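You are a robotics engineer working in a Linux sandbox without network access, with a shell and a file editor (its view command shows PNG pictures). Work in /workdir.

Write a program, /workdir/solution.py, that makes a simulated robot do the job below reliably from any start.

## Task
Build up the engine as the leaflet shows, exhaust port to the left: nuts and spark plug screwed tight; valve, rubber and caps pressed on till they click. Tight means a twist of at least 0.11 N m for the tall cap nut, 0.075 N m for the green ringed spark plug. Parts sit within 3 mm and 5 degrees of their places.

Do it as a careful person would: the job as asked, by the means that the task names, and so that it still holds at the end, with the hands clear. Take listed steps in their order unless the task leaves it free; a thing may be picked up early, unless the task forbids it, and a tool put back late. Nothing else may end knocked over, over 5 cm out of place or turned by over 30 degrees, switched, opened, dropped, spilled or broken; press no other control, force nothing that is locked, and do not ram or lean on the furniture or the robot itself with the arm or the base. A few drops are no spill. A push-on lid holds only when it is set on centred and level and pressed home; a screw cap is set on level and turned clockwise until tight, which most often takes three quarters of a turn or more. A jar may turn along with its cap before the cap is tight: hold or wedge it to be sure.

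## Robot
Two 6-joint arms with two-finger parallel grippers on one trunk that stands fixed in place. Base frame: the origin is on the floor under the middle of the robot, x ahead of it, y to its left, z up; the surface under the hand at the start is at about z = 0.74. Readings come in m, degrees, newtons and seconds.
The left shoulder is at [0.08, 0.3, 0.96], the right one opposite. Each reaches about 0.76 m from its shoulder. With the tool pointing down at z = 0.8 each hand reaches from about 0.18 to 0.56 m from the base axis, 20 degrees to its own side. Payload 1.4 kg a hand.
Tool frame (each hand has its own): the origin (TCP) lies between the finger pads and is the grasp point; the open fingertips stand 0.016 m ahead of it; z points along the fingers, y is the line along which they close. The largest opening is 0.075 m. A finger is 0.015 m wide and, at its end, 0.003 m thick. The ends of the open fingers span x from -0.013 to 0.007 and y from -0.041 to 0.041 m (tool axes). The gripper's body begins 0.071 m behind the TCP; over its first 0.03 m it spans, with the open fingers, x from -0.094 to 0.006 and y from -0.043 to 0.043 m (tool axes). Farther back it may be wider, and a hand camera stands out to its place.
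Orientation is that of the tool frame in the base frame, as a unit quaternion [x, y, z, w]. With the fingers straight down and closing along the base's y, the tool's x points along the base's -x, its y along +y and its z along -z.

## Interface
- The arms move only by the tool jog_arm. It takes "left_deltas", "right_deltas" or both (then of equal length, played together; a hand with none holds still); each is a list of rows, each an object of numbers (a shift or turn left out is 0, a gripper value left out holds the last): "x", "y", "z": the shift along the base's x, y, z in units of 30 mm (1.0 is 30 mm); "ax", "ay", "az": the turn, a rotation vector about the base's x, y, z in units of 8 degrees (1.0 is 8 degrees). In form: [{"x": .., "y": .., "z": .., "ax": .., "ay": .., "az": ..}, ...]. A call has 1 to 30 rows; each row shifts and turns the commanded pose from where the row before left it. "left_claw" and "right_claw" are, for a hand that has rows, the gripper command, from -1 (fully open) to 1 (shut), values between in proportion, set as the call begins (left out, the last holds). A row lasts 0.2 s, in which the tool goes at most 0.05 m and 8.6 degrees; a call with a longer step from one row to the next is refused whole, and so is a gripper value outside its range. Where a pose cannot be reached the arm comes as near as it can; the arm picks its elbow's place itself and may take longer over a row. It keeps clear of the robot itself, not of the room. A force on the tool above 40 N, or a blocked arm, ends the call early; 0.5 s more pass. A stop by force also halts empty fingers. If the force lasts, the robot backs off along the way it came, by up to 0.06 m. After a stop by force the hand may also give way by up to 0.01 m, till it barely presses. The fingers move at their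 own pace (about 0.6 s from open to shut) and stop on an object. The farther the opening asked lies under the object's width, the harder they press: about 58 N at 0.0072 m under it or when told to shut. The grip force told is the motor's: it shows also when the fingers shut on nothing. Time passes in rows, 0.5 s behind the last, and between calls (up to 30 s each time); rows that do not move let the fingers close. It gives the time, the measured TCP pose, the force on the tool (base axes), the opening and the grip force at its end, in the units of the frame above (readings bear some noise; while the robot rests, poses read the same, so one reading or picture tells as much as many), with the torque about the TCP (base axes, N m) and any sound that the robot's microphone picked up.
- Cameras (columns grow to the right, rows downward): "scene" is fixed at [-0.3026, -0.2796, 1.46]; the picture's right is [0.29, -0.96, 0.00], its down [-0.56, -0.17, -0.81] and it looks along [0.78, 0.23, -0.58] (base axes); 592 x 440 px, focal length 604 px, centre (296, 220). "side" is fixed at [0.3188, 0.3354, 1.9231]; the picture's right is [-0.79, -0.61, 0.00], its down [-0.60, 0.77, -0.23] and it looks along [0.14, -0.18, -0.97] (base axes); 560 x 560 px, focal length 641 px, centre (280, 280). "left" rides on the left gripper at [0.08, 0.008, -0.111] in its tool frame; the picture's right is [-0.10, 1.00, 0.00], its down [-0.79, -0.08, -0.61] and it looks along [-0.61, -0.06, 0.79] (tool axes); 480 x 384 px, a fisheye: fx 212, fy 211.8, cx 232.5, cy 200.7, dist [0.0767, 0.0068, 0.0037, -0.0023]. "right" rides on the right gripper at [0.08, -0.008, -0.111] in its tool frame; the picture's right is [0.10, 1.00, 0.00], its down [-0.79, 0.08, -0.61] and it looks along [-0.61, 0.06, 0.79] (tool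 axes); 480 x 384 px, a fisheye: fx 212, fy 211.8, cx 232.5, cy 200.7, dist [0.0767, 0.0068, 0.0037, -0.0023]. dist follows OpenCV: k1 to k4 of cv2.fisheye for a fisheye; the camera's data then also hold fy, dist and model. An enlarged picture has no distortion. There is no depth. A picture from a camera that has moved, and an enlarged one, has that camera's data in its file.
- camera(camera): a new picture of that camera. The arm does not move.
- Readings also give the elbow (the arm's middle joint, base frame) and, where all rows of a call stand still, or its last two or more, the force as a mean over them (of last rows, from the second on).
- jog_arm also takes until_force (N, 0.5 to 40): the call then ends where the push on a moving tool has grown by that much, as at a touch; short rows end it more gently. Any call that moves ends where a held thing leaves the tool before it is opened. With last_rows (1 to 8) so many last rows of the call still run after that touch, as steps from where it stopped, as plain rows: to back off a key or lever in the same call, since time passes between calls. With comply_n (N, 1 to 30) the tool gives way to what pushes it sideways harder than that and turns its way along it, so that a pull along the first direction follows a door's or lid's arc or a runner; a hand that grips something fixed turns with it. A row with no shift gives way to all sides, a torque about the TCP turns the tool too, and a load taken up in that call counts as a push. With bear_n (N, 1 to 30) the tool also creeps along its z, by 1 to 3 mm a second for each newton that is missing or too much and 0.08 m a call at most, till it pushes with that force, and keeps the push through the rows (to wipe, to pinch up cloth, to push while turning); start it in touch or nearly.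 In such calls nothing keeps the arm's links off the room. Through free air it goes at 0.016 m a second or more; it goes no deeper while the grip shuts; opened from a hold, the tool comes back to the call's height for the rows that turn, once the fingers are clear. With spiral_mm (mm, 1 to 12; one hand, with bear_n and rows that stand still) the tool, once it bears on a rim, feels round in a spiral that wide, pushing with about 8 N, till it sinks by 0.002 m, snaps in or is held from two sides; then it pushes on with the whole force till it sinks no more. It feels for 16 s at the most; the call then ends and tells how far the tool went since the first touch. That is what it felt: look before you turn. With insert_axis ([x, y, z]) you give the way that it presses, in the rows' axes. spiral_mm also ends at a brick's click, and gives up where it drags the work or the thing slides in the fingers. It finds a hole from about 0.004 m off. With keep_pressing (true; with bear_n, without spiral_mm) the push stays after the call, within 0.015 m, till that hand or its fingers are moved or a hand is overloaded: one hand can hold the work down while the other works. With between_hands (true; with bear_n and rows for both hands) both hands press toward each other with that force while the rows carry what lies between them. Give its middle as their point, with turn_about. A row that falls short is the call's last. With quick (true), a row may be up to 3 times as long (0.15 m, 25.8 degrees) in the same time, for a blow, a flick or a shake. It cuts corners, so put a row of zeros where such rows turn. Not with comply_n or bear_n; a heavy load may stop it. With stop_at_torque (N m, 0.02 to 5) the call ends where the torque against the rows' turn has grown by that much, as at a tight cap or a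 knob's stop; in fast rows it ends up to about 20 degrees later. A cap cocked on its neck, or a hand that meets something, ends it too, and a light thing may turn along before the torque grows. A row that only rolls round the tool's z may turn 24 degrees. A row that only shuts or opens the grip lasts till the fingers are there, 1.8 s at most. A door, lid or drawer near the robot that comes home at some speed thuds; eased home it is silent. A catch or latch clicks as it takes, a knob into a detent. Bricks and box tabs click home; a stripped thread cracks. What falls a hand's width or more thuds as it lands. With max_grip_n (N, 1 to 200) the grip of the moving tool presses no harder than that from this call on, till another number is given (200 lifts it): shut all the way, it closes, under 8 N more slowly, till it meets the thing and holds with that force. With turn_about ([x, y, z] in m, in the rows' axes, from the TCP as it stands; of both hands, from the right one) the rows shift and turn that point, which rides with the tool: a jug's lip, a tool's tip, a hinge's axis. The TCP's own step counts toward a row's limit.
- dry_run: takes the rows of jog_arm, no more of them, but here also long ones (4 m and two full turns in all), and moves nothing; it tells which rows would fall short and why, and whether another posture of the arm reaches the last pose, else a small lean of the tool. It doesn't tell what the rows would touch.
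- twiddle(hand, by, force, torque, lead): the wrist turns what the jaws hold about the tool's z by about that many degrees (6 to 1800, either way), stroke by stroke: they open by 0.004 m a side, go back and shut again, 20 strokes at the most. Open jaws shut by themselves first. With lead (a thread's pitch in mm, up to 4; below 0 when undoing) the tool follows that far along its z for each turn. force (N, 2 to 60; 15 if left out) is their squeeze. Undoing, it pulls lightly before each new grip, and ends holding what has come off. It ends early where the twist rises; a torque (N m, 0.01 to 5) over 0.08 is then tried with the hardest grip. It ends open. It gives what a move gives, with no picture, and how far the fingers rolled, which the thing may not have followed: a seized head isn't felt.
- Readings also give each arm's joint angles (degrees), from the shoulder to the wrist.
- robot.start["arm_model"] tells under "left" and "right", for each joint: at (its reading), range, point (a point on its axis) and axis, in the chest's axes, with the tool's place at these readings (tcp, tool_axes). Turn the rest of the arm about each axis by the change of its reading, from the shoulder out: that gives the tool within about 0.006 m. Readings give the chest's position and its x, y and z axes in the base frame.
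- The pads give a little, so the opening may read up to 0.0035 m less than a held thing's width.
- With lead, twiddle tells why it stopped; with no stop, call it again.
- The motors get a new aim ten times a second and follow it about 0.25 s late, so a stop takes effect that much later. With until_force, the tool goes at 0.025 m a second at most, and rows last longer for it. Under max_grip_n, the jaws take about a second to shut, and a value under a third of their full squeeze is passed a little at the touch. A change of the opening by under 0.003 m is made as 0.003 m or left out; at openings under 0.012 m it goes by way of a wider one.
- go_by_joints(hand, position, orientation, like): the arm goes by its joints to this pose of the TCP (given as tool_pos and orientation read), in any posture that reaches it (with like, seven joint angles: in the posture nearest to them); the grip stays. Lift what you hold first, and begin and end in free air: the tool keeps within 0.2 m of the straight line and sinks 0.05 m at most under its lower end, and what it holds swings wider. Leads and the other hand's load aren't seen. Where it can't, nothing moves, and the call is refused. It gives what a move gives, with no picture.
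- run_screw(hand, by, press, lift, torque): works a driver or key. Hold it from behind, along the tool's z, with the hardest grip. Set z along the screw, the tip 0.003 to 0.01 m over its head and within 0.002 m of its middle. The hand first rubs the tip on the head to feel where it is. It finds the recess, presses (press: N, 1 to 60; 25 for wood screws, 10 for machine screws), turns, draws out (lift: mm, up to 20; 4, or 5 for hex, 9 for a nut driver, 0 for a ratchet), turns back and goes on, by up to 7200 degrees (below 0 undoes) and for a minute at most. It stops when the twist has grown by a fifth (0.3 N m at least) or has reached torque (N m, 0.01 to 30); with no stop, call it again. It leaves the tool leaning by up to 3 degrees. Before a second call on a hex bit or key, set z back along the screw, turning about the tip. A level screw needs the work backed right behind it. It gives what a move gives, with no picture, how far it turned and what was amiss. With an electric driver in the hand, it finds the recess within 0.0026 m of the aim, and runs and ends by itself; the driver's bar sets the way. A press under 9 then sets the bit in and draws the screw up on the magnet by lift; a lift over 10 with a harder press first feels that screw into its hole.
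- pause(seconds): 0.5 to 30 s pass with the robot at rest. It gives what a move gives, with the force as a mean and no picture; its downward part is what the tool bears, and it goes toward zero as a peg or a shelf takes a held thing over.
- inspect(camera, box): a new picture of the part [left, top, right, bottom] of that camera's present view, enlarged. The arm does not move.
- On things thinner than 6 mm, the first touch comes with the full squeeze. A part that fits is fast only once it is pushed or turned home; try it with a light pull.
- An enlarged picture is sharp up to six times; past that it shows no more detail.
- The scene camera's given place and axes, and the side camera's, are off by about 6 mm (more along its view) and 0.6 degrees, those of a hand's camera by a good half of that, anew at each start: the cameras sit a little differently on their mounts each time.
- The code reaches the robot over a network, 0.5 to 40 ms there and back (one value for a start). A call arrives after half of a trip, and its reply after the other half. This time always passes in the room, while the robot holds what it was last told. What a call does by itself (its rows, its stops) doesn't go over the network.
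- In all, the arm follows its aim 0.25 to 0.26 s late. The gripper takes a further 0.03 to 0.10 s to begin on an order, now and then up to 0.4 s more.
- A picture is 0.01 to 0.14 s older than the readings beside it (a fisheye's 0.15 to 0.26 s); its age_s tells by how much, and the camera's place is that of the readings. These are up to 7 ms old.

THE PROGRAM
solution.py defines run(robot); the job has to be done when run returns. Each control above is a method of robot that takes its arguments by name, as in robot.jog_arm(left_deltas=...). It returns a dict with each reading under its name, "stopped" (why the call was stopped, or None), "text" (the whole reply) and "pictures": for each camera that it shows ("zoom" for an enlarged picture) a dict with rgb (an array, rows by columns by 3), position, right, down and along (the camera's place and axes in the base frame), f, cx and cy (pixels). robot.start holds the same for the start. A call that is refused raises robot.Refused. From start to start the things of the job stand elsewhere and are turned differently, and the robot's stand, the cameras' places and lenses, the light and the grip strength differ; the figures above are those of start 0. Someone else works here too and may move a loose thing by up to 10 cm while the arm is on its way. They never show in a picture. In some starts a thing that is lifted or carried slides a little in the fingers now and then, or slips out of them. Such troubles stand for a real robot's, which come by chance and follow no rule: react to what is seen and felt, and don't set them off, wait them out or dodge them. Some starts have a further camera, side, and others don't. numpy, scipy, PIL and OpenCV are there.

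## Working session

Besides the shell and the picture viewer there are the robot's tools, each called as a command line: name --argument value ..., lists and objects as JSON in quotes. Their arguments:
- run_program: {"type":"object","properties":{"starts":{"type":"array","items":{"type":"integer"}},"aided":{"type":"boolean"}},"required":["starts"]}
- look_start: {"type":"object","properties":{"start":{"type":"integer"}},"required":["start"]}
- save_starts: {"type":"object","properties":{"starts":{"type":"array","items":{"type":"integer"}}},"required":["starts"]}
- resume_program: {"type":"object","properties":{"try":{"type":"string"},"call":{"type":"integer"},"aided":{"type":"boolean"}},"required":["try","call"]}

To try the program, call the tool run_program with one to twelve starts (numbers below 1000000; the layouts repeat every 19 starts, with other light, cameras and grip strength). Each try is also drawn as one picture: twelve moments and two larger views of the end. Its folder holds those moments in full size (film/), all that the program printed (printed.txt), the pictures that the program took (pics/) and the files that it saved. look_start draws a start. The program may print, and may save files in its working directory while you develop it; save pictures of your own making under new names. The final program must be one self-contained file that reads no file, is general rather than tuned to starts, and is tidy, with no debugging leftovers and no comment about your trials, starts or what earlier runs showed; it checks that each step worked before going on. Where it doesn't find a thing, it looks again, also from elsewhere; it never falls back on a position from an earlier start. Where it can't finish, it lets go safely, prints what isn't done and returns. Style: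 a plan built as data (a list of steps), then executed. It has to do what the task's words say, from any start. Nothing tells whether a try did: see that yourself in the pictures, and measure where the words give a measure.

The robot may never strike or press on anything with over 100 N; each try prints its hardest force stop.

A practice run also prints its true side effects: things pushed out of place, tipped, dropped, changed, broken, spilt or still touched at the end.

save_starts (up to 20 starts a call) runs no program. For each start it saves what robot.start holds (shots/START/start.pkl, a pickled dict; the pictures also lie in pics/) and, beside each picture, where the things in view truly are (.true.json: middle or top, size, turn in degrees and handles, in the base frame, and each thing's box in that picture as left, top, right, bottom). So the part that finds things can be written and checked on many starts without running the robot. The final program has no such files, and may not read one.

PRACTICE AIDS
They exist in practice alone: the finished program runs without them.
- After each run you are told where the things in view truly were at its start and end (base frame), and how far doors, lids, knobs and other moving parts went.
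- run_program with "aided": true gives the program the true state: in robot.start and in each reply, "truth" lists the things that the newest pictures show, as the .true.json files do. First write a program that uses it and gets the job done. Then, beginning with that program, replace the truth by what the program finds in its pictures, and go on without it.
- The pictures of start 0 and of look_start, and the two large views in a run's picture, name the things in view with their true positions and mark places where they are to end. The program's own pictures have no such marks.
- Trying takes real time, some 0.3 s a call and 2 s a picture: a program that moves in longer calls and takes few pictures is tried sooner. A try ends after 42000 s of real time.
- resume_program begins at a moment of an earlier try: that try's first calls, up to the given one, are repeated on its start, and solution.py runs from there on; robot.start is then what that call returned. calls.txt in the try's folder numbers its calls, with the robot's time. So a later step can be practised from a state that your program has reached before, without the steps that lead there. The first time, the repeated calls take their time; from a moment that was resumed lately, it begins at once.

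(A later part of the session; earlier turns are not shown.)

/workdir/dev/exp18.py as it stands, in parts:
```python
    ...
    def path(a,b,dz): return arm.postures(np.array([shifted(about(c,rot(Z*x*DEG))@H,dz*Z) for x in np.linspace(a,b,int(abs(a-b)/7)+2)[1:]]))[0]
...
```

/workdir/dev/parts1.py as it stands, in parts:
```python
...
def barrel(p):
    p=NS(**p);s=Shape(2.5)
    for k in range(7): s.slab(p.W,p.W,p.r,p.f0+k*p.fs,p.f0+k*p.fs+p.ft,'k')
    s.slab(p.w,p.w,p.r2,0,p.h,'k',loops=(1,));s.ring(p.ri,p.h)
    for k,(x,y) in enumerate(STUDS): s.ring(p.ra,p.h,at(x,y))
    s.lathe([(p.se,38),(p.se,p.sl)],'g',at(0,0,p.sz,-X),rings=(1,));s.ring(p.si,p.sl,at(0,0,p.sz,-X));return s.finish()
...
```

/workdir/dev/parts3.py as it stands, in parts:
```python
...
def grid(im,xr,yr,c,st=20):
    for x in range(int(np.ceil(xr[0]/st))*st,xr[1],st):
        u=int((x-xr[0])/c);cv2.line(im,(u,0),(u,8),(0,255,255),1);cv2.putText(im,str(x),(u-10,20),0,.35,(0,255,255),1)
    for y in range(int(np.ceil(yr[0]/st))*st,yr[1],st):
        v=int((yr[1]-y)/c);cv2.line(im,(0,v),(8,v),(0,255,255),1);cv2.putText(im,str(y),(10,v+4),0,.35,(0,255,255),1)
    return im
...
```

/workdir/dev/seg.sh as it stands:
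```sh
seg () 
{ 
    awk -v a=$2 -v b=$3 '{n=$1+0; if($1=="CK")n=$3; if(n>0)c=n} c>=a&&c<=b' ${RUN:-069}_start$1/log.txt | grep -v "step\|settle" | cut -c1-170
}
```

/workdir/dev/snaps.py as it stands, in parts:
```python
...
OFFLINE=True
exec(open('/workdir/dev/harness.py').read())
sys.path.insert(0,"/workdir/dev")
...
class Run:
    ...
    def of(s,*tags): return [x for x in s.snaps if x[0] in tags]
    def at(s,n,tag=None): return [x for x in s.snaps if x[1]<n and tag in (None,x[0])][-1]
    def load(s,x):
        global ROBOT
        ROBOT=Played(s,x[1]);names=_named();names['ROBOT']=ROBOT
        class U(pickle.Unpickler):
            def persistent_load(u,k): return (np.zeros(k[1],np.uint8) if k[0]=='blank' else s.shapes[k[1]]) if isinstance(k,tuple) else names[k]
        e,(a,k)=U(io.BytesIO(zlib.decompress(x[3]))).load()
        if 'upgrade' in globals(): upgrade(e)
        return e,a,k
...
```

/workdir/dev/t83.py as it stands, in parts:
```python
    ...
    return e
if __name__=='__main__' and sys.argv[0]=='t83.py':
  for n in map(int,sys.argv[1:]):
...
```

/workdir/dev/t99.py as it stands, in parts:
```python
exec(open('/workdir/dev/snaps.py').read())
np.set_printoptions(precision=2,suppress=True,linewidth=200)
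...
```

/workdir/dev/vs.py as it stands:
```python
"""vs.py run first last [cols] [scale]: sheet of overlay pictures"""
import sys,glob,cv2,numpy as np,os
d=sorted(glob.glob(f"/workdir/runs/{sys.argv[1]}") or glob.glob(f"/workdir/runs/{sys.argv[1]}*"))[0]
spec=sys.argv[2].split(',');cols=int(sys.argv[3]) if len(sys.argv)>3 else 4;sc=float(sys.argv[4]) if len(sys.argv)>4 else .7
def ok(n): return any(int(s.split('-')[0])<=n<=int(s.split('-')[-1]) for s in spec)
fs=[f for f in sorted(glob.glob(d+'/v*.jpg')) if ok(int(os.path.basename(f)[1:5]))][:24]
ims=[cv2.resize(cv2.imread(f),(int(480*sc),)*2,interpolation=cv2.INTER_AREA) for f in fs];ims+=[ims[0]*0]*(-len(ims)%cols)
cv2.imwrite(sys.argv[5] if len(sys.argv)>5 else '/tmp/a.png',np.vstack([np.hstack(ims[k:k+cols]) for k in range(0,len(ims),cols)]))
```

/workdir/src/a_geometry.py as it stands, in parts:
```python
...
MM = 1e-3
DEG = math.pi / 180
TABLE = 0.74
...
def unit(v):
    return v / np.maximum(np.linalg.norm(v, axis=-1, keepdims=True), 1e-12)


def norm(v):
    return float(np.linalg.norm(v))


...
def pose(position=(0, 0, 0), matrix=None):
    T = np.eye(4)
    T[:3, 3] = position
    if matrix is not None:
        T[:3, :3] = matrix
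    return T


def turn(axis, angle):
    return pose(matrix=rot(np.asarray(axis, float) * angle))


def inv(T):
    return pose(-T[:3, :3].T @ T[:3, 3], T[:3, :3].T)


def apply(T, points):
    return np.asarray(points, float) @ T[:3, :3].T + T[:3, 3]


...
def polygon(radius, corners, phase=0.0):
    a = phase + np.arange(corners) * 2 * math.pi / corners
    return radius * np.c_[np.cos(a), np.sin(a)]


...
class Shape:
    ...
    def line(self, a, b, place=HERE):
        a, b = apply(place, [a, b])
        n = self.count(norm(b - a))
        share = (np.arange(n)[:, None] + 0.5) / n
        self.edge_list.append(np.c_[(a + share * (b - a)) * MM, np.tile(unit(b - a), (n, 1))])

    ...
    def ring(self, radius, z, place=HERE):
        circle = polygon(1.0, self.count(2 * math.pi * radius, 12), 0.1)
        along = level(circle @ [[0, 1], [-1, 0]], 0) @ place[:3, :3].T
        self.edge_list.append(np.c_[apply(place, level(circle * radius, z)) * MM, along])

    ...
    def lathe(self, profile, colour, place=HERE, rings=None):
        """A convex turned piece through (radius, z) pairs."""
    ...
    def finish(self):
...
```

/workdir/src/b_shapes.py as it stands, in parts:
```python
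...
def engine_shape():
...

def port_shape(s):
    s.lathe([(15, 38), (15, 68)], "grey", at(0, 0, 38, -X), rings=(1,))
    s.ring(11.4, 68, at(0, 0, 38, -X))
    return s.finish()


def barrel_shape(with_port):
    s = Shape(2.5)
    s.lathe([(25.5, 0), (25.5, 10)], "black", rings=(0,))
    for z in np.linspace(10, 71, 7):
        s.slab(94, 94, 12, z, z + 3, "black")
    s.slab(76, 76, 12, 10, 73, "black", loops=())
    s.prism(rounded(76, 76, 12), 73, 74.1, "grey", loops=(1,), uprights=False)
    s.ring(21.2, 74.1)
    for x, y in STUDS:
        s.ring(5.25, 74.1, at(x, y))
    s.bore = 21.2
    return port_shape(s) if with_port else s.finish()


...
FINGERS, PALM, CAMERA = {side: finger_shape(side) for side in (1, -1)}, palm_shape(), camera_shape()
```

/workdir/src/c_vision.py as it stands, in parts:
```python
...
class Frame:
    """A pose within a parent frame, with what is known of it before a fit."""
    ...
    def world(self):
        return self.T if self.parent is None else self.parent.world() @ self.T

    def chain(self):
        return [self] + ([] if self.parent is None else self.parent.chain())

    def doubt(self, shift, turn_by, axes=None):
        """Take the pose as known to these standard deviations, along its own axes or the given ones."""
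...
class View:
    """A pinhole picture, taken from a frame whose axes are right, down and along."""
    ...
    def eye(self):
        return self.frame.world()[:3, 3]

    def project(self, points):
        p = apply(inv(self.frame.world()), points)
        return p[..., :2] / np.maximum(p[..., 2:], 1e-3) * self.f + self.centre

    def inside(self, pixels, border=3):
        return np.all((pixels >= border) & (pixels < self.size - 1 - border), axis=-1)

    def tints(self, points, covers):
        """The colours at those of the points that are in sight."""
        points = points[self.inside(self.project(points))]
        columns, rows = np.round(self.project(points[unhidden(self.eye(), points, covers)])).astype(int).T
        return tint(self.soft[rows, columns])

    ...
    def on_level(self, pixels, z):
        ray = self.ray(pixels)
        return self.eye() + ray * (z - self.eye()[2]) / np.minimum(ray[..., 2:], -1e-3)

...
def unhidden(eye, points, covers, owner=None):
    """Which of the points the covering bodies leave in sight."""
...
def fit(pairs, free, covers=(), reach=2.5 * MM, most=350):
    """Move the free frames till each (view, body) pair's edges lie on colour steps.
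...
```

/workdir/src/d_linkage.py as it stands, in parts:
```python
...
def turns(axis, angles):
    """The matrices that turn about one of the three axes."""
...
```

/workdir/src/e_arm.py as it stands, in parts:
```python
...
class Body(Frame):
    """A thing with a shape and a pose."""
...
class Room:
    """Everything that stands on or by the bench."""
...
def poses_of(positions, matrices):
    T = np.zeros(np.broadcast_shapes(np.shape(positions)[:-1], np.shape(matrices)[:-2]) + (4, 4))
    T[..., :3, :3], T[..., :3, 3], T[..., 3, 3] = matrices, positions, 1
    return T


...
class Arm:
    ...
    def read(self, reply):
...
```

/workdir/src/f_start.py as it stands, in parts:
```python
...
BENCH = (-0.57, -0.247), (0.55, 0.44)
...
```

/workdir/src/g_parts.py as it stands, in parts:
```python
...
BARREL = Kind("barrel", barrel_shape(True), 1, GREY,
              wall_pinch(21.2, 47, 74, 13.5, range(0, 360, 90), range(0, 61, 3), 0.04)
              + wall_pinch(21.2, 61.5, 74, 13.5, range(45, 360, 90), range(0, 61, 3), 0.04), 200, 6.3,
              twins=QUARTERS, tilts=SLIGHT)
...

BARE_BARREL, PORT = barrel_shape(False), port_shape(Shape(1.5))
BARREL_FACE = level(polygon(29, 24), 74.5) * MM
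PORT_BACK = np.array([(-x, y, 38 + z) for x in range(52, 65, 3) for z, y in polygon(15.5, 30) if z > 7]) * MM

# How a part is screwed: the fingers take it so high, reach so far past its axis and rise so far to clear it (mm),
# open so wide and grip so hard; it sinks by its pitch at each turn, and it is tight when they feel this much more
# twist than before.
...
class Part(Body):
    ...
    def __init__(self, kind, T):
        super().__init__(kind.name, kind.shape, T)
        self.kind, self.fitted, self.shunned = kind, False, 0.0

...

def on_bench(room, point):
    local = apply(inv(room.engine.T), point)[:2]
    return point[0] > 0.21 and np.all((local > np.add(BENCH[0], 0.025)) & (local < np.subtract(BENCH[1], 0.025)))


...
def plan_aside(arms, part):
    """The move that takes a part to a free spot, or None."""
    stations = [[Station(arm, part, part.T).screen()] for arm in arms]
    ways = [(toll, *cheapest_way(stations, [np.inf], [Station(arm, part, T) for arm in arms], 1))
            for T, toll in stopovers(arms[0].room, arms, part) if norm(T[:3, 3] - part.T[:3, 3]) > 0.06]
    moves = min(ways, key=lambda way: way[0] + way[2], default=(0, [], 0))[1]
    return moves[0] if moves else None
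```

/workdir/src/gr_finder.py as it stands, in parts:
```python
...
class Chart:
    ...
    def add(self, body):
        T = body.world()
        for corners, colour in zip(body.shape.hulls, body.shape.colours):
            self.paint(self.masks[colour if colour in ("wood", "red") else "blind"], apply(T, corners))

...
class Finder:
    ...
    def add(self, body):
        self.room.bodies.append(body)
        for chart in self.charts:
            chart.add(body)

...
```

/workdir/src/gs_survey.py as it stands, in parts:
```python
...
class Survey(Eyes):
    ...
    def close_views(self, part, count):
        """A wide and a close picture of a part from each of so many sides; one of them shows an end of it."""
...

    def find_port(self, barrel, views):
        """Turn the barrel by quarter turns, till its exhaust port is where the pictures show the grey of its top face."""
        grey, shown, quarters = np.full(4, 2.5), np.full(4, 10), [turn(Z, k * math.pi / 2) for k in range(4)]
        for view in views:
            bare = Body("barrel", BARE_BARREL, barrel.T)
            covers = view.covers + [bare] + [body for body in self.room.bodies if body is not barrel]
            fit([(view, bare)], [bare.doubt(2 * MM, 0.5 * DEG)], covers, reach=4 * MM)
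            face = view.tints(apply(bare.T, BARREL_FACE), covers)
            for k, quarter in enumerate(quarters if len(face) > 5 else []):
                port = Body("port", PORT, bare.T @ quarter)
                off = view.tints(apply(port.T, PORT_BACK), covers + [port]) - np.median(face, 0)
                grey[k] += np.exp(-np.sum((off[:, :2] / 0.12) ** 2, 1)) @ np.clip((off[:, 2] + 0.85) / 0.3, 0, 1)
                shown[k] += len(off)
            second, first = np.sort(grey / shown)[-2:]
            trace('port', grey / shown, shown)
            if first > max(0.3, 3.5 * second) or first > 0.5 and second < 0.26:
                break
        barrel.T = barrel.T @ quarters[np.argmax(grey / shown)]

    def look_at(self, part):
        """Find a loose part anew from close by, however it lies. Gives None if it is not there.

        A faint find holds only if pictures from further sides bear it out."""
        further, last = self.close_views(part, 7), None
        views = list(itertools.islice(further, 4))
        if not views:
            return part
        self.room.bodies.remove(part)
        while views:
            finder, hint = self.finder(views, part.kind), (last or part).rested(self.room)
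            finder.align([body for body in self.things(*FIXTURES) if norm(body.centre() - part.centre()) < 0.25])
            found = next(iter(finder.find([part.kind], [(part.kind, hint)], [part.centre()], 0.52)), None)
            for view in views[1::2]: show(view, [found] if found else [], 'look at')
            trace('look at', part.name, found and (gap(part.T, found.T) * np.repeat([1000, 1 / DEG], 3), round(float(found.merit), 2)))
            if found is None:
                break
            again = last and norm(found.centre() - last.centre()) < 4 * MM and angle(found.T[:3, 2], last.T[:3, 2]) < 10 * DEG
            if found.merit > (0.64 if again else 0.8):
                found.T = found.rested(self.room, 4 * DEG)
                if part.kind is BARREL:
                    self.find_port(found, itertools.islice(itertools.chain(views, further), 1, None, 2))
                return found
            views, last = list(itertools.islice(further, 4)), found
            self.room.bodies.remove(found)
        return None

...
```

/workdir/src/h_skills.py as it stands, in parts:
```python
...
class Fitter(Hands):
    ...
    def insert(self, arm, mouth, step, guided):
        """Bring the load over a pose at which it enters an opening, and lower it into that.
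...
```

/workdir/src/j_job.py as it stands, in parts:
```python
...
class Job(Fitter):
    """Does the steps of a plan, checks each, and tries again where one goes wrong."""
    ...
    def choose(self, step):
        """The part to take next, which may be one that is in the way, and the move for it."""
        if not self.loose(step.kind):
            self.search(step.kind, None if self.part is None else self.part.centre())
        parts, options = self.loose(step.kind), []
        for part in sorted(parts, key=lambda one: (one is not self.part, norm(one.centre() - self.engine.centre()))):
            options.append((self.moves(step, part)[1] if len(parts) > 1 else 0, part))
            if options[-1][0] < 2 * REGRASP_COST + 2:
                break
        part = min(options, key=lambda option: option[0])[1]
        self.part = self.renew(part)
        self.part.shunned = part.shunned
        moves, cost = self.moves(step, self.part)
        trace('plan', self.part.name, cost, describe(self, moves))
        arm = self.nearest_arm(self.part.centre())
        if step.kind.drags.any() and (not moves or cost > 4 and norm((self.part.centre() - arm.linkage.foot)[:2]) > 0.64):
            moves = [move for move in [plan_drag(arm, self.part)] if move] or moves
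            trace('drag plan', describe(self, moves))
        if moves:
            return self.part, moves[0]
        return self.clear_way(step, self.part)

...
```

View /tmp/a.png

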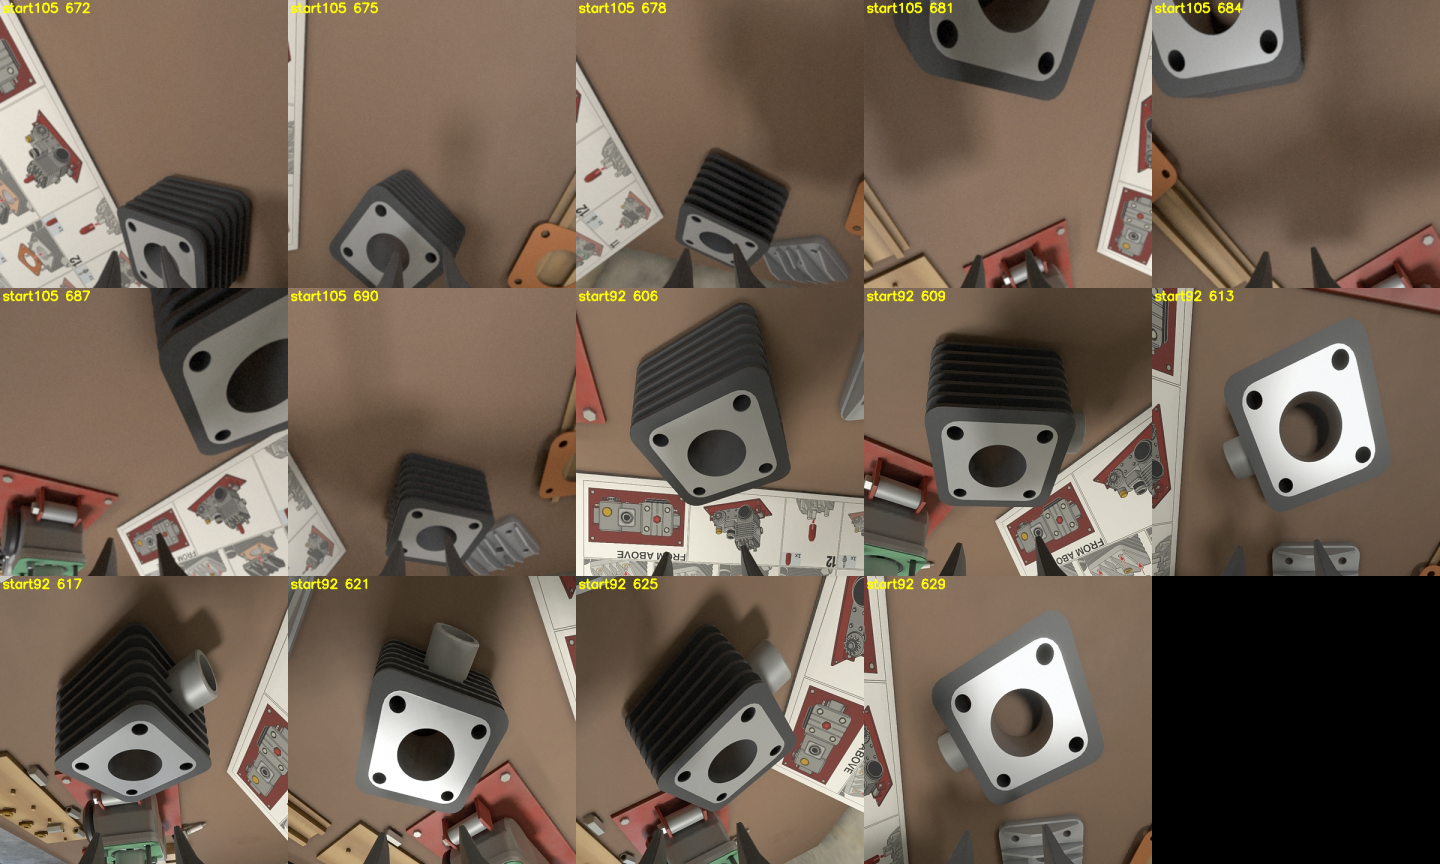

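```bash
cd /workdir; sed -n 1,48p src/gr_finder.py; grep -n "def tint" -A8 src/c_vision.py | head -30; grep -n "def unhidden" -A22 src/c_vision.py; cat > /tmp/t3.py <<'E'
import os,sys;os.chdir('/workdir/dev')
exec(open('snaps.py').read())
def trace(*a): pass
name='076_start'+sys.argv[1];R=Run(name);out=[]
old=Job.find_port
def spy(self,barrel,views):
    kept=[]
    def gen():
        for v in views:
            kept.append((ROBOT.n,v,v.frame.world().copy(),[(b.shape,b.world().copy(),b.halo) for b in v.covers]));yield v
    old(self,barrel,gen())
    out.append(dict(n=ROBOT.n,T=barrel.T.copy(),engine=self.engine.T.copy(),others=[(b.name,b.world().copy()) for b in self.room.bodies if b is not barrel],
      views=[dict(n=n,rgb=v.rgb,f=v.f,centre=v.centre,cam=W,hand=v.frame.parent.T.copy(),opening=2*abs(c[0][1][:3,3]-v.frame.parent.T[:3,3]).sum()*0+2*norm(c[0][1][:3,3]-v.frame.parent.T[:3,3]),bench=v.arm.bench) for n,v,W,c in kept]))
Job.find_port=spy
for x in R.of('look_at'):
    e,a,k=R.load(x)
    if a[0].kind is BARREL:
        try: e.look_at(*a)
        except Exception as ex: print(name,x[1],'fail',repr(ex)[:100])
pickle.dump(out,open(f'/workdir/dev/port_{sys.argv[1]}.pkl','wb'));print(name,[(o['n'],len(o['views'])) for o in out])
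E
nproc; echo 76 77 97 80 81 82 91 92 98 102 103 105 | tr ' ' '\n' | OMP_NUM_THREADS=1 xargs -P 4 -I{} python3 /tmp/t3.py {}
```

```text
# ---------------------------------------------------------------- telling things by their colour and outline

# Redness, yellowness and brightness, each less that of the bench.
HUES = [("bench", 0, 0, -0.15), ("grey", -0.2, -0.15, 0), ("grey", -0.05, 0, -1.5), ("wood", 0.03, 0.21, 0.1),
        ("wood", -0.02, 0.09, 0.65), ("yellow", 0.03, 0.5, 0), ("copper", 0.29, 0.33, 0), ("copper", 0.15, 0.15, 0.7),
        ("green", -0.6, 0.1, 0), ("red", 0.35, -0.08, -0.1), ("scarlet", 0.85, 0.1, -0.1)]
HUE_SCALE = np.array([9, 9, 1.3], np.float32)


def fill(canvas, pixels):
    outline = cv2.convexHull(np.round(np.clip(pixels, -2e4, 2e4) * 8).astype(np.int32))
    cv2.fillConvexPoly(canvas, outline, 1, shift=3)


def bench_tint(views, cells):
    """The commonest colour that these views show at points of the bench."""
    samples = np.vstack([view.tints(cells, view.covers) for view in views])
    samples = samples[thinned(len(samples), 1500)]
    alike = np.linalg.norm(samples[:, None, :2] - samples[:, :2], axis=2) < 0.06
    warm = samples[:, :2].sum(1) > np.quantile(samples[:, :2].sum(1), 0.1) + 0.15
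    return np.median(samples[alike[np.argmax(alike.sum(1) * (0.3 + warm))]], axis=0)


def hue_shares(rgb, bench):
    """For each named colour: how surely, out of 255, each pixel has it."""
    colour, named = tint(rgb) - np.float32(bench), collections.defaultdict(float)
    apart = np.array([np.sum(((colour - np.float32(hue[1:])) * HUE_SCALE) ** 2, -1) for hue in HUES])
    shares = np.exp(apart.min(0) - apart)
    for hue, share in zip(HUES, shares / shares.sum(0)):
        named[hue[0]] += share
    return {name: np.uint8(255 * share + 0.5) for name, share in named.items()}


class Chart:
    """A view at half size, sorted by colour, with masks for what is accounted for."""

    def __init__(self, view, room):
        self.view = view
        self.shares = hue_shares(cv2.resize(view.soft, None, fx=0.5, fy=0.5, interpolation=cv2.INTER_AREA), view.arm.bench)
        self.masks = collections.defaultdict(self.blank)
        self.paint(self.masks["bench"], apply(room.engine.T, level(list(itertools.product(*zip(*BENCH))), 0)))
        for *centre, radius in view.limbs:
            self.paint(self.masks["blind"], centre + radius * 1.3 * np.vstack([np.eye(3), -np.eye(3)]))
        for body in view.covers + [room.trunk] + room.bodies:
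            self.add(body)

27:def tint(rgb):
28-    """Redness, yellowness and brightness, all as logarithms."""
29-    r, g, b = np.moveaxis(np.log(np.asarray(rgb, np.float32) + 8), -1, 0)
30-    return np.stack([r - g, g - b, (r + g + b) / 3], -1)
31-
32-
33-class View:
34-    """A pinhole picture, taken from a frame whose axes are right, down and along."""
35-
--
57:    def tints(self, points, covers):
58-        """The colours at those of the points that are in sight."""
59-        points = points[self.inside(self.project(points))]
60-        columns, rows = np.round(self.project(points[unhidden(self.eye(), points, covers)])).astype(int).T
61-        return tint(self.soft[rows, columns])
62-
63-    def ray(self, pixels):
64-        flat = (np.asarray(pixels, float) - self.centre) / self.f
65-        return unit(np.concatenate([flat, np.ones_like(flat[..., :1])], -1)) @ self.frame.world()[:3, :3].T
115:def unhidden(eye, points, covers, owner=None):
116-    """Which of the points the covering bodies leave in sight."""
117-    seen = np.ones(len(points), bool)
118-    for body in covers:
119-        if not seen.any():
120-            break
121-        back = inv(body.world())
122-        grow = -0.25 * MM if body is owner else getattr(body, "halo", -0.25 * MM)
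123-        seen[seen] = ~body.shape.hides(apply(back, eye), apply(back, points[seen]), grow)
124-    return seen
125-
126-
127-def past_balls(eye, points, balls):
128-    """Which of the points these balls (rows of x, y, z and radius) leave in sight."""
129-    rays, ways = unit(points - eye)[:, None], balls[:, :3] - eye
130-    along = np.maximum(np.sum(rays * ways, -1, keepdims=True), 0)
131-    return np.all(np.linalg.norm(ways - along * rays, axis=-1) > 1.3 * balls[:, 3], axis=1)
132-
133-
134-def visible(view, body, covers, most, border=4):
135-    """The edge points of a body that a view shows: their numbers, points and directions in its frame."""
136-    T = body.world()
137-    points, along, exists = body.shape.outline(apply(inv(T), view.eye()))
2
076_start77 [(584, 2)]
076_start76 [(484, 1)]
076_start97 [(587, 2)]
076_start81 [(540, 3)]
076_start80 [(518, 1), (549, 1), (580, 2), (613, 2)]
076_start91 [(499, 1), (529, 1)]
076_start102 [(544, 1), (581, 1)]
076_start82 [(636, 1), (688, 7)]
076_start98 [(521, 3), (544, 1), (561, 4), (573, 1), (602, 1)]
076_start92 [(575, 2), (629, 7)]
076_start103 [(604, 7), (635, 2)]
076_start105 [(690, 7)]
```

```bash
cd /workdir; sed -n 33,56p src/c_vision.py; cat > /tmp/t4.py <<'E'
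import os,sys;os.chdir('/workdir/dev')
exec(open('snaps.py').read())
import matplotlib;matplotlib.use('Agg');import matplotlib.pyplot as plt
SH={'engine':engine_shape(),**{k.name:k.shape for k in globals().values() if isinstance(k,Sort)}}
def cases():
  for f in sorted(glob.glob('port_*.pkl')):
    for o in pickle.load(open(f,'rb')):
        T=o['T']
        if '105' in f:
            T=max((T@turn(Z,k*math.pi/2) for k in range(4)),key=lambda T:-T[0,0])
        views=[]
        for v in o['views']:
            hand=Frame(v['hand']);w=View(dict(rgb=v['rgb'],f=v['f'],cx=v['centre'][0]+.5,cy=v['centre'][1]+.5),Frame(v['cam']))
            w.covers=[Body("finger", shape, pose((0, side * v['opening'] / 2, 0)), hand, 0.6 * MM) for side, shape in FINGERS.items()]+[Body("palm", PALM, np.eye(4), hand, 3 * MM)]
            w.bench=v['bench'];w.n=v['n'];views.append(w)
        yield f[5:-4],o['n'],T,views,[Body(n,SH[n],W) for n,W in o['others']],o['engine']
if __name__=='__main__':
  S=collections.defaultdict(list)
  for name,n,T,views,others,E in cases():
    for view in views:
        bare=Body('barrel',BARE_BARREL,T);covers=view.covers+[bare]+others
        fit([(view,bare)],[bare.doubt(2*MM,.5*DEG)],covers,reach=4*MM)
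        for k in range(4):
            port=Body('port',PORT,bare.T@turn(Z,k*math.pi/2));P=apply(port.T,PORT_BACK)
            P=P[view.inside(view.project(P))];P=P[unhidden(view.eye(),P,covers+[port])]
            if not len(P): continue
            c=view.tints(P,[])-view.bench
            ground=view.on_level(view.project(P),TABLE+0.002)
            onbar=~unhidden(view.eye(),ground,[bare]);onother=~unhidden(view.eye(),ground,others)
            for cls,m in (('port',np.full(len(P),k==0)),('barrel',onbar&(k>0)),('other',onother&~onbar&(k>0)),('bench',~onother&~onbar&(k>0))):
                S[cls]+=list(c[m])
  fig,ax=plt.subplots(1,2,figsize=(13,5.5))
  for cls,col in (('bench','brown'),('barrel','k'),('other','g'),('port','b')):
    a=np.array(S[cls]);print(cls,len(a))
    ax[0].scatter(a[:,0],a[:,1],s=2,c=col,alpha=.3);ax[1].scatter(a[:,0]+a[:,1],a[:,2],s=2,c=col,alpha=.3)
  ax[0].grid();ax[1].grid();plt.tight_layout();plt.savefig('/tmp/a.png',dpi=90)
E
cp /tmp/t4.py dev/port4.py; python3 dev/port4.py
```

```text
class View:
    """A pinhole picture, taken from a frame whose axes are right, down and along."""

    def __init__(self, picture, frame):
        self.rgb, self.frame = picture["rgb"], frame
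        self.f, self.centre = float(picture["f"]), np.array([picture["cx"], picture["cy"]]) - 0.5
        self.size = np.array(self.rgb.shape[1::-1])
        self.maps, self.covers = {}, []

    @property
    @functools.lru_cache(maxsize=6)
    def soft(self):
        return cv2.GaussianBlur(self.rgb.astype(np.float32), (0, 0), 0.7)

    def eye(self):
        return self.frame.world()[:3, 3]

    def project(self, points):
        p = apply(inv(self.frame.world()), points)
        return p[..., :2] / np.maximum(p[..., 2:], 1e-3) * self.f + self.centre

    def inside(self, pixels, border=3):
        return np.all((pixels >= border) & (pixels < self.size - 1 - border), axis=-1)
Traceback (most recent call last):
  File "/workdir/dev/port4.py", line 3, in <module>
    import matplotlib;matplotlib.use('Agg');import matplotlib.pyplot as plt
    ^^^^^^^^^^^^^^^^^
ModuleNotFoundError: No module named 'matplotlib'
```

View /tmp/a.png

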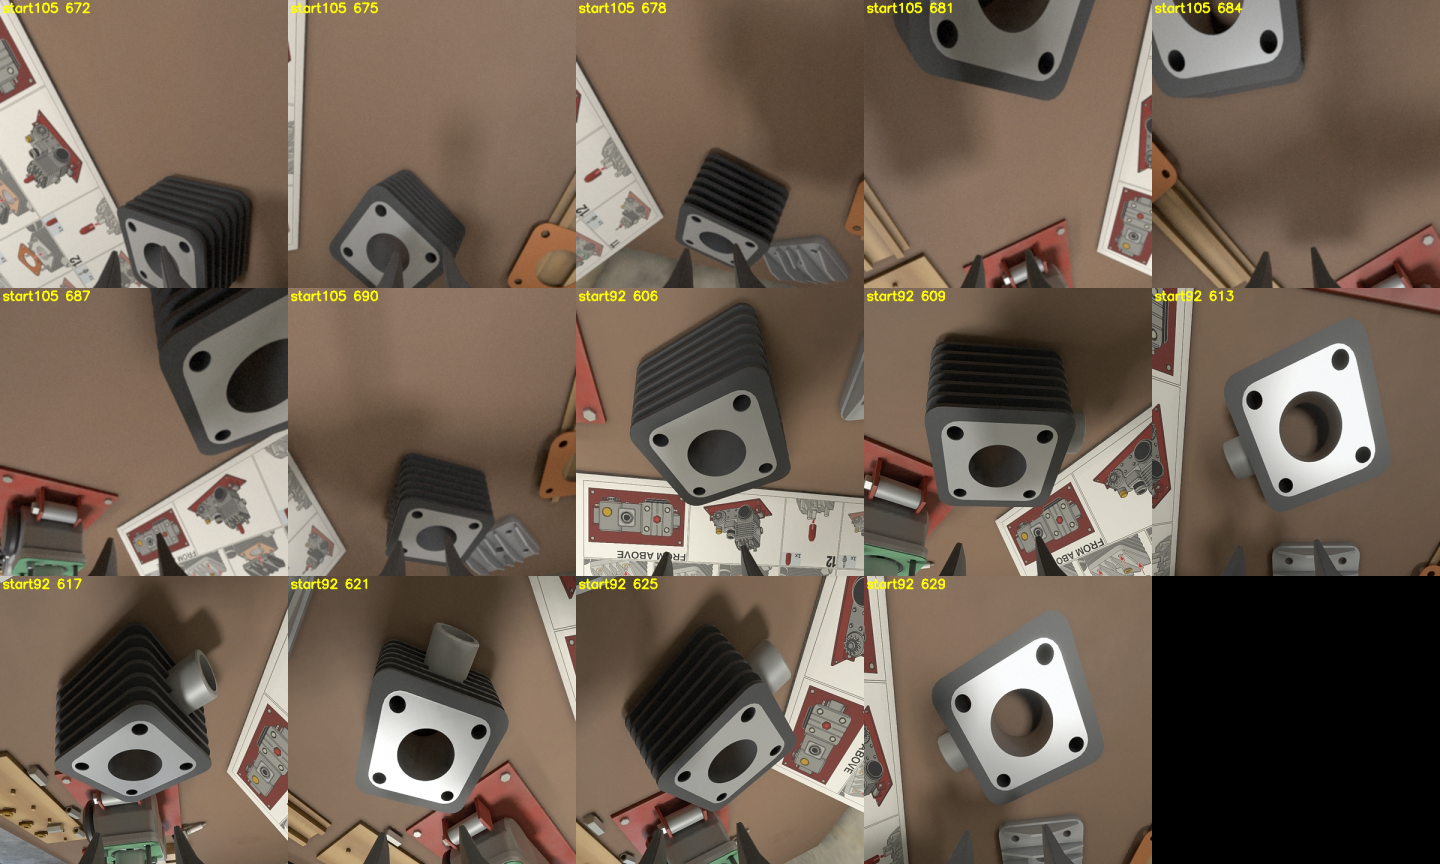

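```bash
cd /workdir; python3 - <<'E'
s=open('dev/port4.py').read()
s=s.replace("import matplotlib;matplotlib.use('Agg');import matplotlib.pyplot as plt\n","").replace("for k in globals().values()","for k in list(globals().values())")
s=s[:s.index("  fig,ax")]+'''  im=np.full((480,1100,3),255,np.uint8)
  def P1(x,y): return (int(330+x*800),int(170-y*800))
  def P2(x,y): return (int(900+x*450),int(190-y*120))
  for g in np.arange(-.4,.21,.1): cv2.line(im,P1(g,-.38),P1(g,.2),(220,)*3);cv2.line(im,P1(-.4,g),P1(.2,g),(220,)*3);cv2.putText(im,f'{g:.1f}',P1(g,-.36),0,.4,(0,0,0));cv2.putText(im,f'{g:.1f}',P1(-.4,g),0,.4,(0,0,0))
  for g in np.arange(-.8,.41,.2): cv2.line(im,P2(g,-2.4),P2(g,1.5),(220,)*3);cv2.putText(im,f'{g:.1f}',P2(g,-2.3),0,.4,(0,0,0))
  for g in np.arange(-2,1.6,.5): cv2.line(im,P2(-.8,g),P2(.4,g),(220,)*3);cv2.putText(im,f'{g:.1f}',P2(-.8,g),0,.4,(0,0,0))
  for cls,col in (('bench',(0,120,220)),('barrel',(0,0,0)),('other',(0,180,0)),('port',(255,0,0))):
    a=np.array(S[cls]);print(cls,len(a))
    for c in a: cv2.circle(im,P1(c[0],c[1]),1,col,-1);cv2.circle(im,P2(c[0]+c[1],c[2]),1,col,-1)
  cv2.imwrite('/tmp/a.png',im)
'''
open('dev/port4.py','w').write(s)
E
python3 dev/port4.py
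```

```text
bench 2589
barrel 2843
other 137
port 1583
```

View /tmp/a.png

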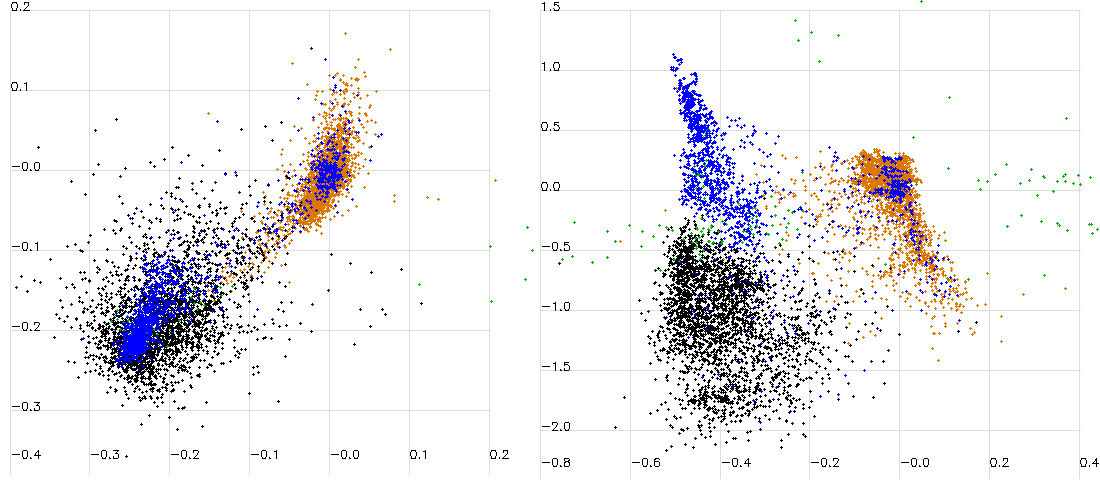

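```bash
cd /workdir; cat > /tmp/e2.py <<'E'
import sys;sys.path.insert(0,'/workdir/dev');from sub import *
S='src/gs_survey.py';G='src/g_parts.py';J='src/j_job.py'
cut(S,'    def find_port(self','    def look_at(self','''    def port_votes(self, view, barrel):
        """How strongly a picture speaks for or against the exhaust port's being on each side of the barrel.

        Grey speaks for it only where that cannot be the colour of something behind."""
        bare, others = Body("barrel", BARE_BARREL, barrel.T), [body for body in self.room.bodies if body is not barrel]
        covers, votes = view.covers + others + [bare], []
        fit([(view, bare)], [bare.doubt(2 * MM, 0.5 * DEG)], covers, reach=4 * MM)
        for T in bare.T @ QUARTER_TURNS:
            points, normals = apply(T, PORT_WALL), unit((PORT_WALL - PORT_HEIGHT * Z) * [0, 1, 1]) @ T[:3, :3].T
            points = points[(np.sum(normals * unit(view.eye() - points), 1) > 0.5) & view.inside(view.project(points))]
            points = points[unhidden(view.eye(), points, covers)]
            colour, ground = view.tints(points, []) - view.arm.bench, view.on_level(view.project(points), TABLE + 2 * MM)
            grey, bright = np.clip([-2 - 10 * colour[:, :2].sum(1), (colour[:, 2] + 0.4) / 0.3], -1, 1)
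            plain = unhidden(view.eye(), ground, others) & on_bench(self.room, ground)
            votes.append(np.minimum(grey, np.where(unhidden(view.eye(), ground, [bare]), plain, bright)).sum() / 40)
        return np.array(votes)

    def find_port(self, barrel, views):
        """Turn the barrel by quarter turns till its exhaust port is where pictures show it, and note if that is sure."""
        votes = np.zeros(4)
        for view in itertools.islice(itertools.chain(views, self.close_views(barrel, 6)), 1, None, 2):
            votes += self.port_votes(view, barrel)
            barrel.sure = np.diff(np.sort(votes))[-1] > 1
            trace('port', votes)
            if barrel.sure:
                break
        barrel.T = barrel.T @ QUARTER_TURNS[votes.argmax()]

''')
sub(S,"self.find_port(found, itertools.islice(itertools.chain(views, further), 1, None, 2))","self.find_port(found, views)")
cut(G,'BARE_BARREL, PORT =','\n# How a part is screwed','''QUARTER_TURNS = poses_of(np.zeros(3), turns(2, np.arange(4) * math.pi / 2))
BARE_BARREL, PORT_HEIGHT = barrel_shape(False), 0.038
PORT_WALL = np.array([(-x, y, z) for x in range(51, 64, 3) for y, z in polygon(15, 30)]) * MM + PORT_HEIGHT * Z
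''')
sub(G,"self.kind, self.fitted, self.shunned = kind, False, 0.0","self.kind, self.fitted, self.shunned, self.sure = kind, False, 0.0, True")
sub(G,'''def on_bench(room, point):
    local = apply(inv(room.engine.T), point)[:2]
    return point[0] > 0.21 and np.all((local > np.add(BENCH[0], 0.025)) & (local < np.subtract(BENCH[1], 0.025)))
''','''def on_bench(room, points):
    local = apply(inv(room.engine.T), points)[..., :2]
    inside = (local > np.add(BENCH[0], 0.025)) & (local < np.subtract(BENCH[1], 0.025))
    return (points[..., 0] > 0.21) & inside.all(-1)
''')
sub('src/b_shapes.py','''def port_shape(s):
    s.lathe([(15, 38), (15, 68)], "grey", at(0, 0, 38, -X), rings=(1,))
    s.ring(11.4, 68, at(0, 0, 38, -X))
    return s.finish()


''','')
sub('src/b_shapes.py','''    return port_shape(s) if with_port else s.finish()
''','''    if with_port:
        s.lathe([(15, 38), (15, 68)], "grey", at(0, 0, 38, -X), rings=(1,))
        s.ring(11.4, 68, at(0, 0, 38, -X))
    return s.finish()
''')
E
python3 /tmp/e2.py; cat >> dev/snaps.py <<'E'
_named0=_named
def _named():
    g=_named0();g.setdefault('PORT',None);return g
E
cat > dev/port5.py <<'E'
import os;os.chdir('/workdir/dev')
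s=open('port4.py').read();exec(s[:s.index("if __name__")])
class O: pass
for name,n,T,views,others,E in cases():
    e=Job.__new__(Job);e.room=Room();e.room.bodies=others;e.room.engine=[b for b in others if b.name=='engine'][0];b=Part(BARREL,T)
    V=[]
    for v in views: v.arm=O();v.arm.bench=v.bench;V.append(e.port_votes(v,b))
    print(name,n,*[x.round(1) for x in V])
E
python3 dev/port5.py
```

```text
102 544 [ 0.9 -0.9  0.  -0.8]
102 581 [ 1.1 -1.1  0.   0. ]
103 604 [ 0.  -1.1 -0.7  0. ] [ 0.   0.  -0.8 -1.2] [ 0.  -1.1 -1.1  0. ] [ 0.  -1.1 -1.   0. ] [ 0.  -1.1 -0.9  0. ] [ 0.  -1.1 -1.   0. ] [ 0.  -1.1 -1.   0. ]
103 635 [ 0.8 -0.7 -0.8  0. ] [ 0.3 -1.1  0.  -0.4]
105 690 [ 0.   0.  -1.1 -1. ] [-0.9  0.  -0.3 -0.9] [-1.2  0.  -0.5 -0.6] [-0.1  0.   0.  -0.9] [-0.2  0.   0.  -1.2] [ 0.   0.   0.  -0.9] [-1.1  0.   0.  -1. ]
76 484 [ 0.9 -1.  -0.9  0. ]
77 584 [ 0.  -1.2  0.   0. ] [ 0.2 -1.  -0.9  0. ]
80 518 [ 1.2 -1.1 -0.1  0. ]
80 549 [ 1.1  0.   0.  -1.2]
80 580 [ 0.1  0.  -1.2 -0.7] [ 0.  -0.6 -1.1 -0.9]
80 613 [ 0.5  0.   0.  -1.1] [ 0.   0.  -1.1 -1.1]
81 540 [ 0.  -1.2 -0.3 -1. ] [ 0.  -1.1  0.   0. ] [ 1.2 -0.9 -0.5  0. ]
82 636 [ 1.2  0.  -0.4 -1.1]
82 688 [ 0.   0.  -1.  -1.1] [ 0.  -1.1 -0.9 -0.5] [ 0.  -1.1 -1.1  0. ] [ 0.   0.  -0.9 -1.1] [ 0.  -1.1 -1.1  0. ] [ 0.   0.  -1.  -1.1] [ 0.  -1.1 -0.9  0. ]
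91 499 [ 1.1  0.   0.  -1.1]
91 529 [ 1.  0.  0. -1.]
92 575 [ 0.   0.  -1.1 -0.7] [ 0.9 -0.3 -0.9 -1.2]
92 629 [ 0.  -1.2 -0.4 -0.1] [ 0.5 -1.1 -0.9  0. ] [ 1.2 -0.9 -0.8 -0.9] [ 0.8 -1.   0.   0. ] [ 0.9 -1.2  0.  -0.4] [ 1.2 -0.9 -0.4  0. ] [ 0.9 -0.6 -0.8 -1.2]
97 587 [ 0.  -1.1 -1.1  0. ] [ 1.1 -1.   0.   0. ]
98 521 [ 1.2  0.  -0.2 -1. ] [ 0.   0.  -1.1 -1.1] [ 1.1  0.   0.  -1. ]
98 544 [ 1.  -0.4 -0.6  0. ]
98 561 [ 0.   0.  -1.1 -1.1] [ 1.1  0.  -0.2 -0.8] [ 0.   0.  -0.5 -0.6] [ 0.4  0.  -1.2 -0.7]
98 573 [ 1.1  0.   0.  -0.9]
98 602 [ 0.6 -0.6  0.  -1.1]
```

```bash
cd /workdir; cat > /tmp/e3.py <<'E'
import sys;sys.path.insert(0,'/workdir/dev');from sub import *
J='src/j_job.py'
sub(J,'''        moves, cost = self.moves(step, self.part)
        trace('plan',''','''        better_seen = part.sure and not self.part.sure and plan_aside(self.arms, self.part)
        if better_seen:
            return self.part, better_seen
        moves, cost = self.moves(step, self.part)
        trace('plan',''')
E
python3 /tmp/e3.py; cd runs; . ../dev/seg.sh; RUN=076 seg 98 755 830 | grep -v "step " | cut -c1-200; cd ../dev; python3 vs.py 076_start98 760-822 5 0.6
```

```text
CK call 758 t 912 cpu 196 placed head gasket
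759 lock left [0.91] [-0.07 -0.05 -0.25 -0.03  0.01 -0.11]
760 locate head gasket [0.99 0.48 0.46 0.44 0.51 0.48] [-0.42  0.19 -0.14 -0.03 -0.06 -0.63]
760 standing -0.11 False
CK call 760 t 912 cpu 197 done 8 head gasket
768 look at head (array([ 0.09, -0.02,  0.17,  0.23,  0.2 ,  0.06]), 1.1)
768 plan head inf []
768 drag plan [('left', 'hold 57 lean 57', 'skew 35', 25, [-0.44, -0.01, 0.02], 0.9)]
772 level [0. 0. 0. 0. 0. 0.]
773 examine head 0.86 [ 0.48  1.75 -0.2   0.5  -0.05  0.2 ]
775 examine head 0.86 [ 1.03  0.12 -0.7  -0.14  0.11 -0.08]
777 examine head 0.87 [ 0.97  0.36 -0.39  0.07  0.1   0.02]
784 grip 0.00 of 3.00 0.00 [ 3.95  0.3   7.39  1.2  -0.61  1.61]
head: the fingers have missed the head
CK call 786 t 954 cpu 199 trouble
793 look at head (array([ 8.45,  3.76,  1.19, -0.21, -0.17,  6.92]), 1.11)
793 plan head inf []
793 drag plan [('left', 'hold 57 lean 57', 'skew 35', 25, [-0.45, -0.01, 0.02], 0.9)]
797 level [0. 0. 0. 0. 0. 0.]
798 examine head 0.87 [ 0.61  0.49 -0.17  0.29  0.1   0.16]
800 examine head 0.84 [ 0.94  0.15 -0.95  0.05  0.09  0.01]
802 examine head 0.88 [ 1.62  0.46 -0.13  0.06  0.03 -0.06]
813 grip 0.00 of 3.00 4.10 [ -0.86   1.49 -13.75  -1.31  -2.03  -0.25]
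head: the fingers have missed the head
CK call 815 t 995 cpu 201 trouble
822 look at head (array([ 14.14,  -1.69,   1.26,  -0.41,  -0.2 , -13.  ]), 1.11)
822 plan head inf []
822 drag plan []
head: no hand can get at the head
CK call 822 t 1005 cpu 227 trouble
828 look at head (array([-0.48,  0.53,  0.03,  0.2 , -0.09,  0.15]), 1.07)
828 plan head inf []
828 drag plan []
head: no hand can get at the head
CK call 828 t 1038 cpu 252 trouble
```

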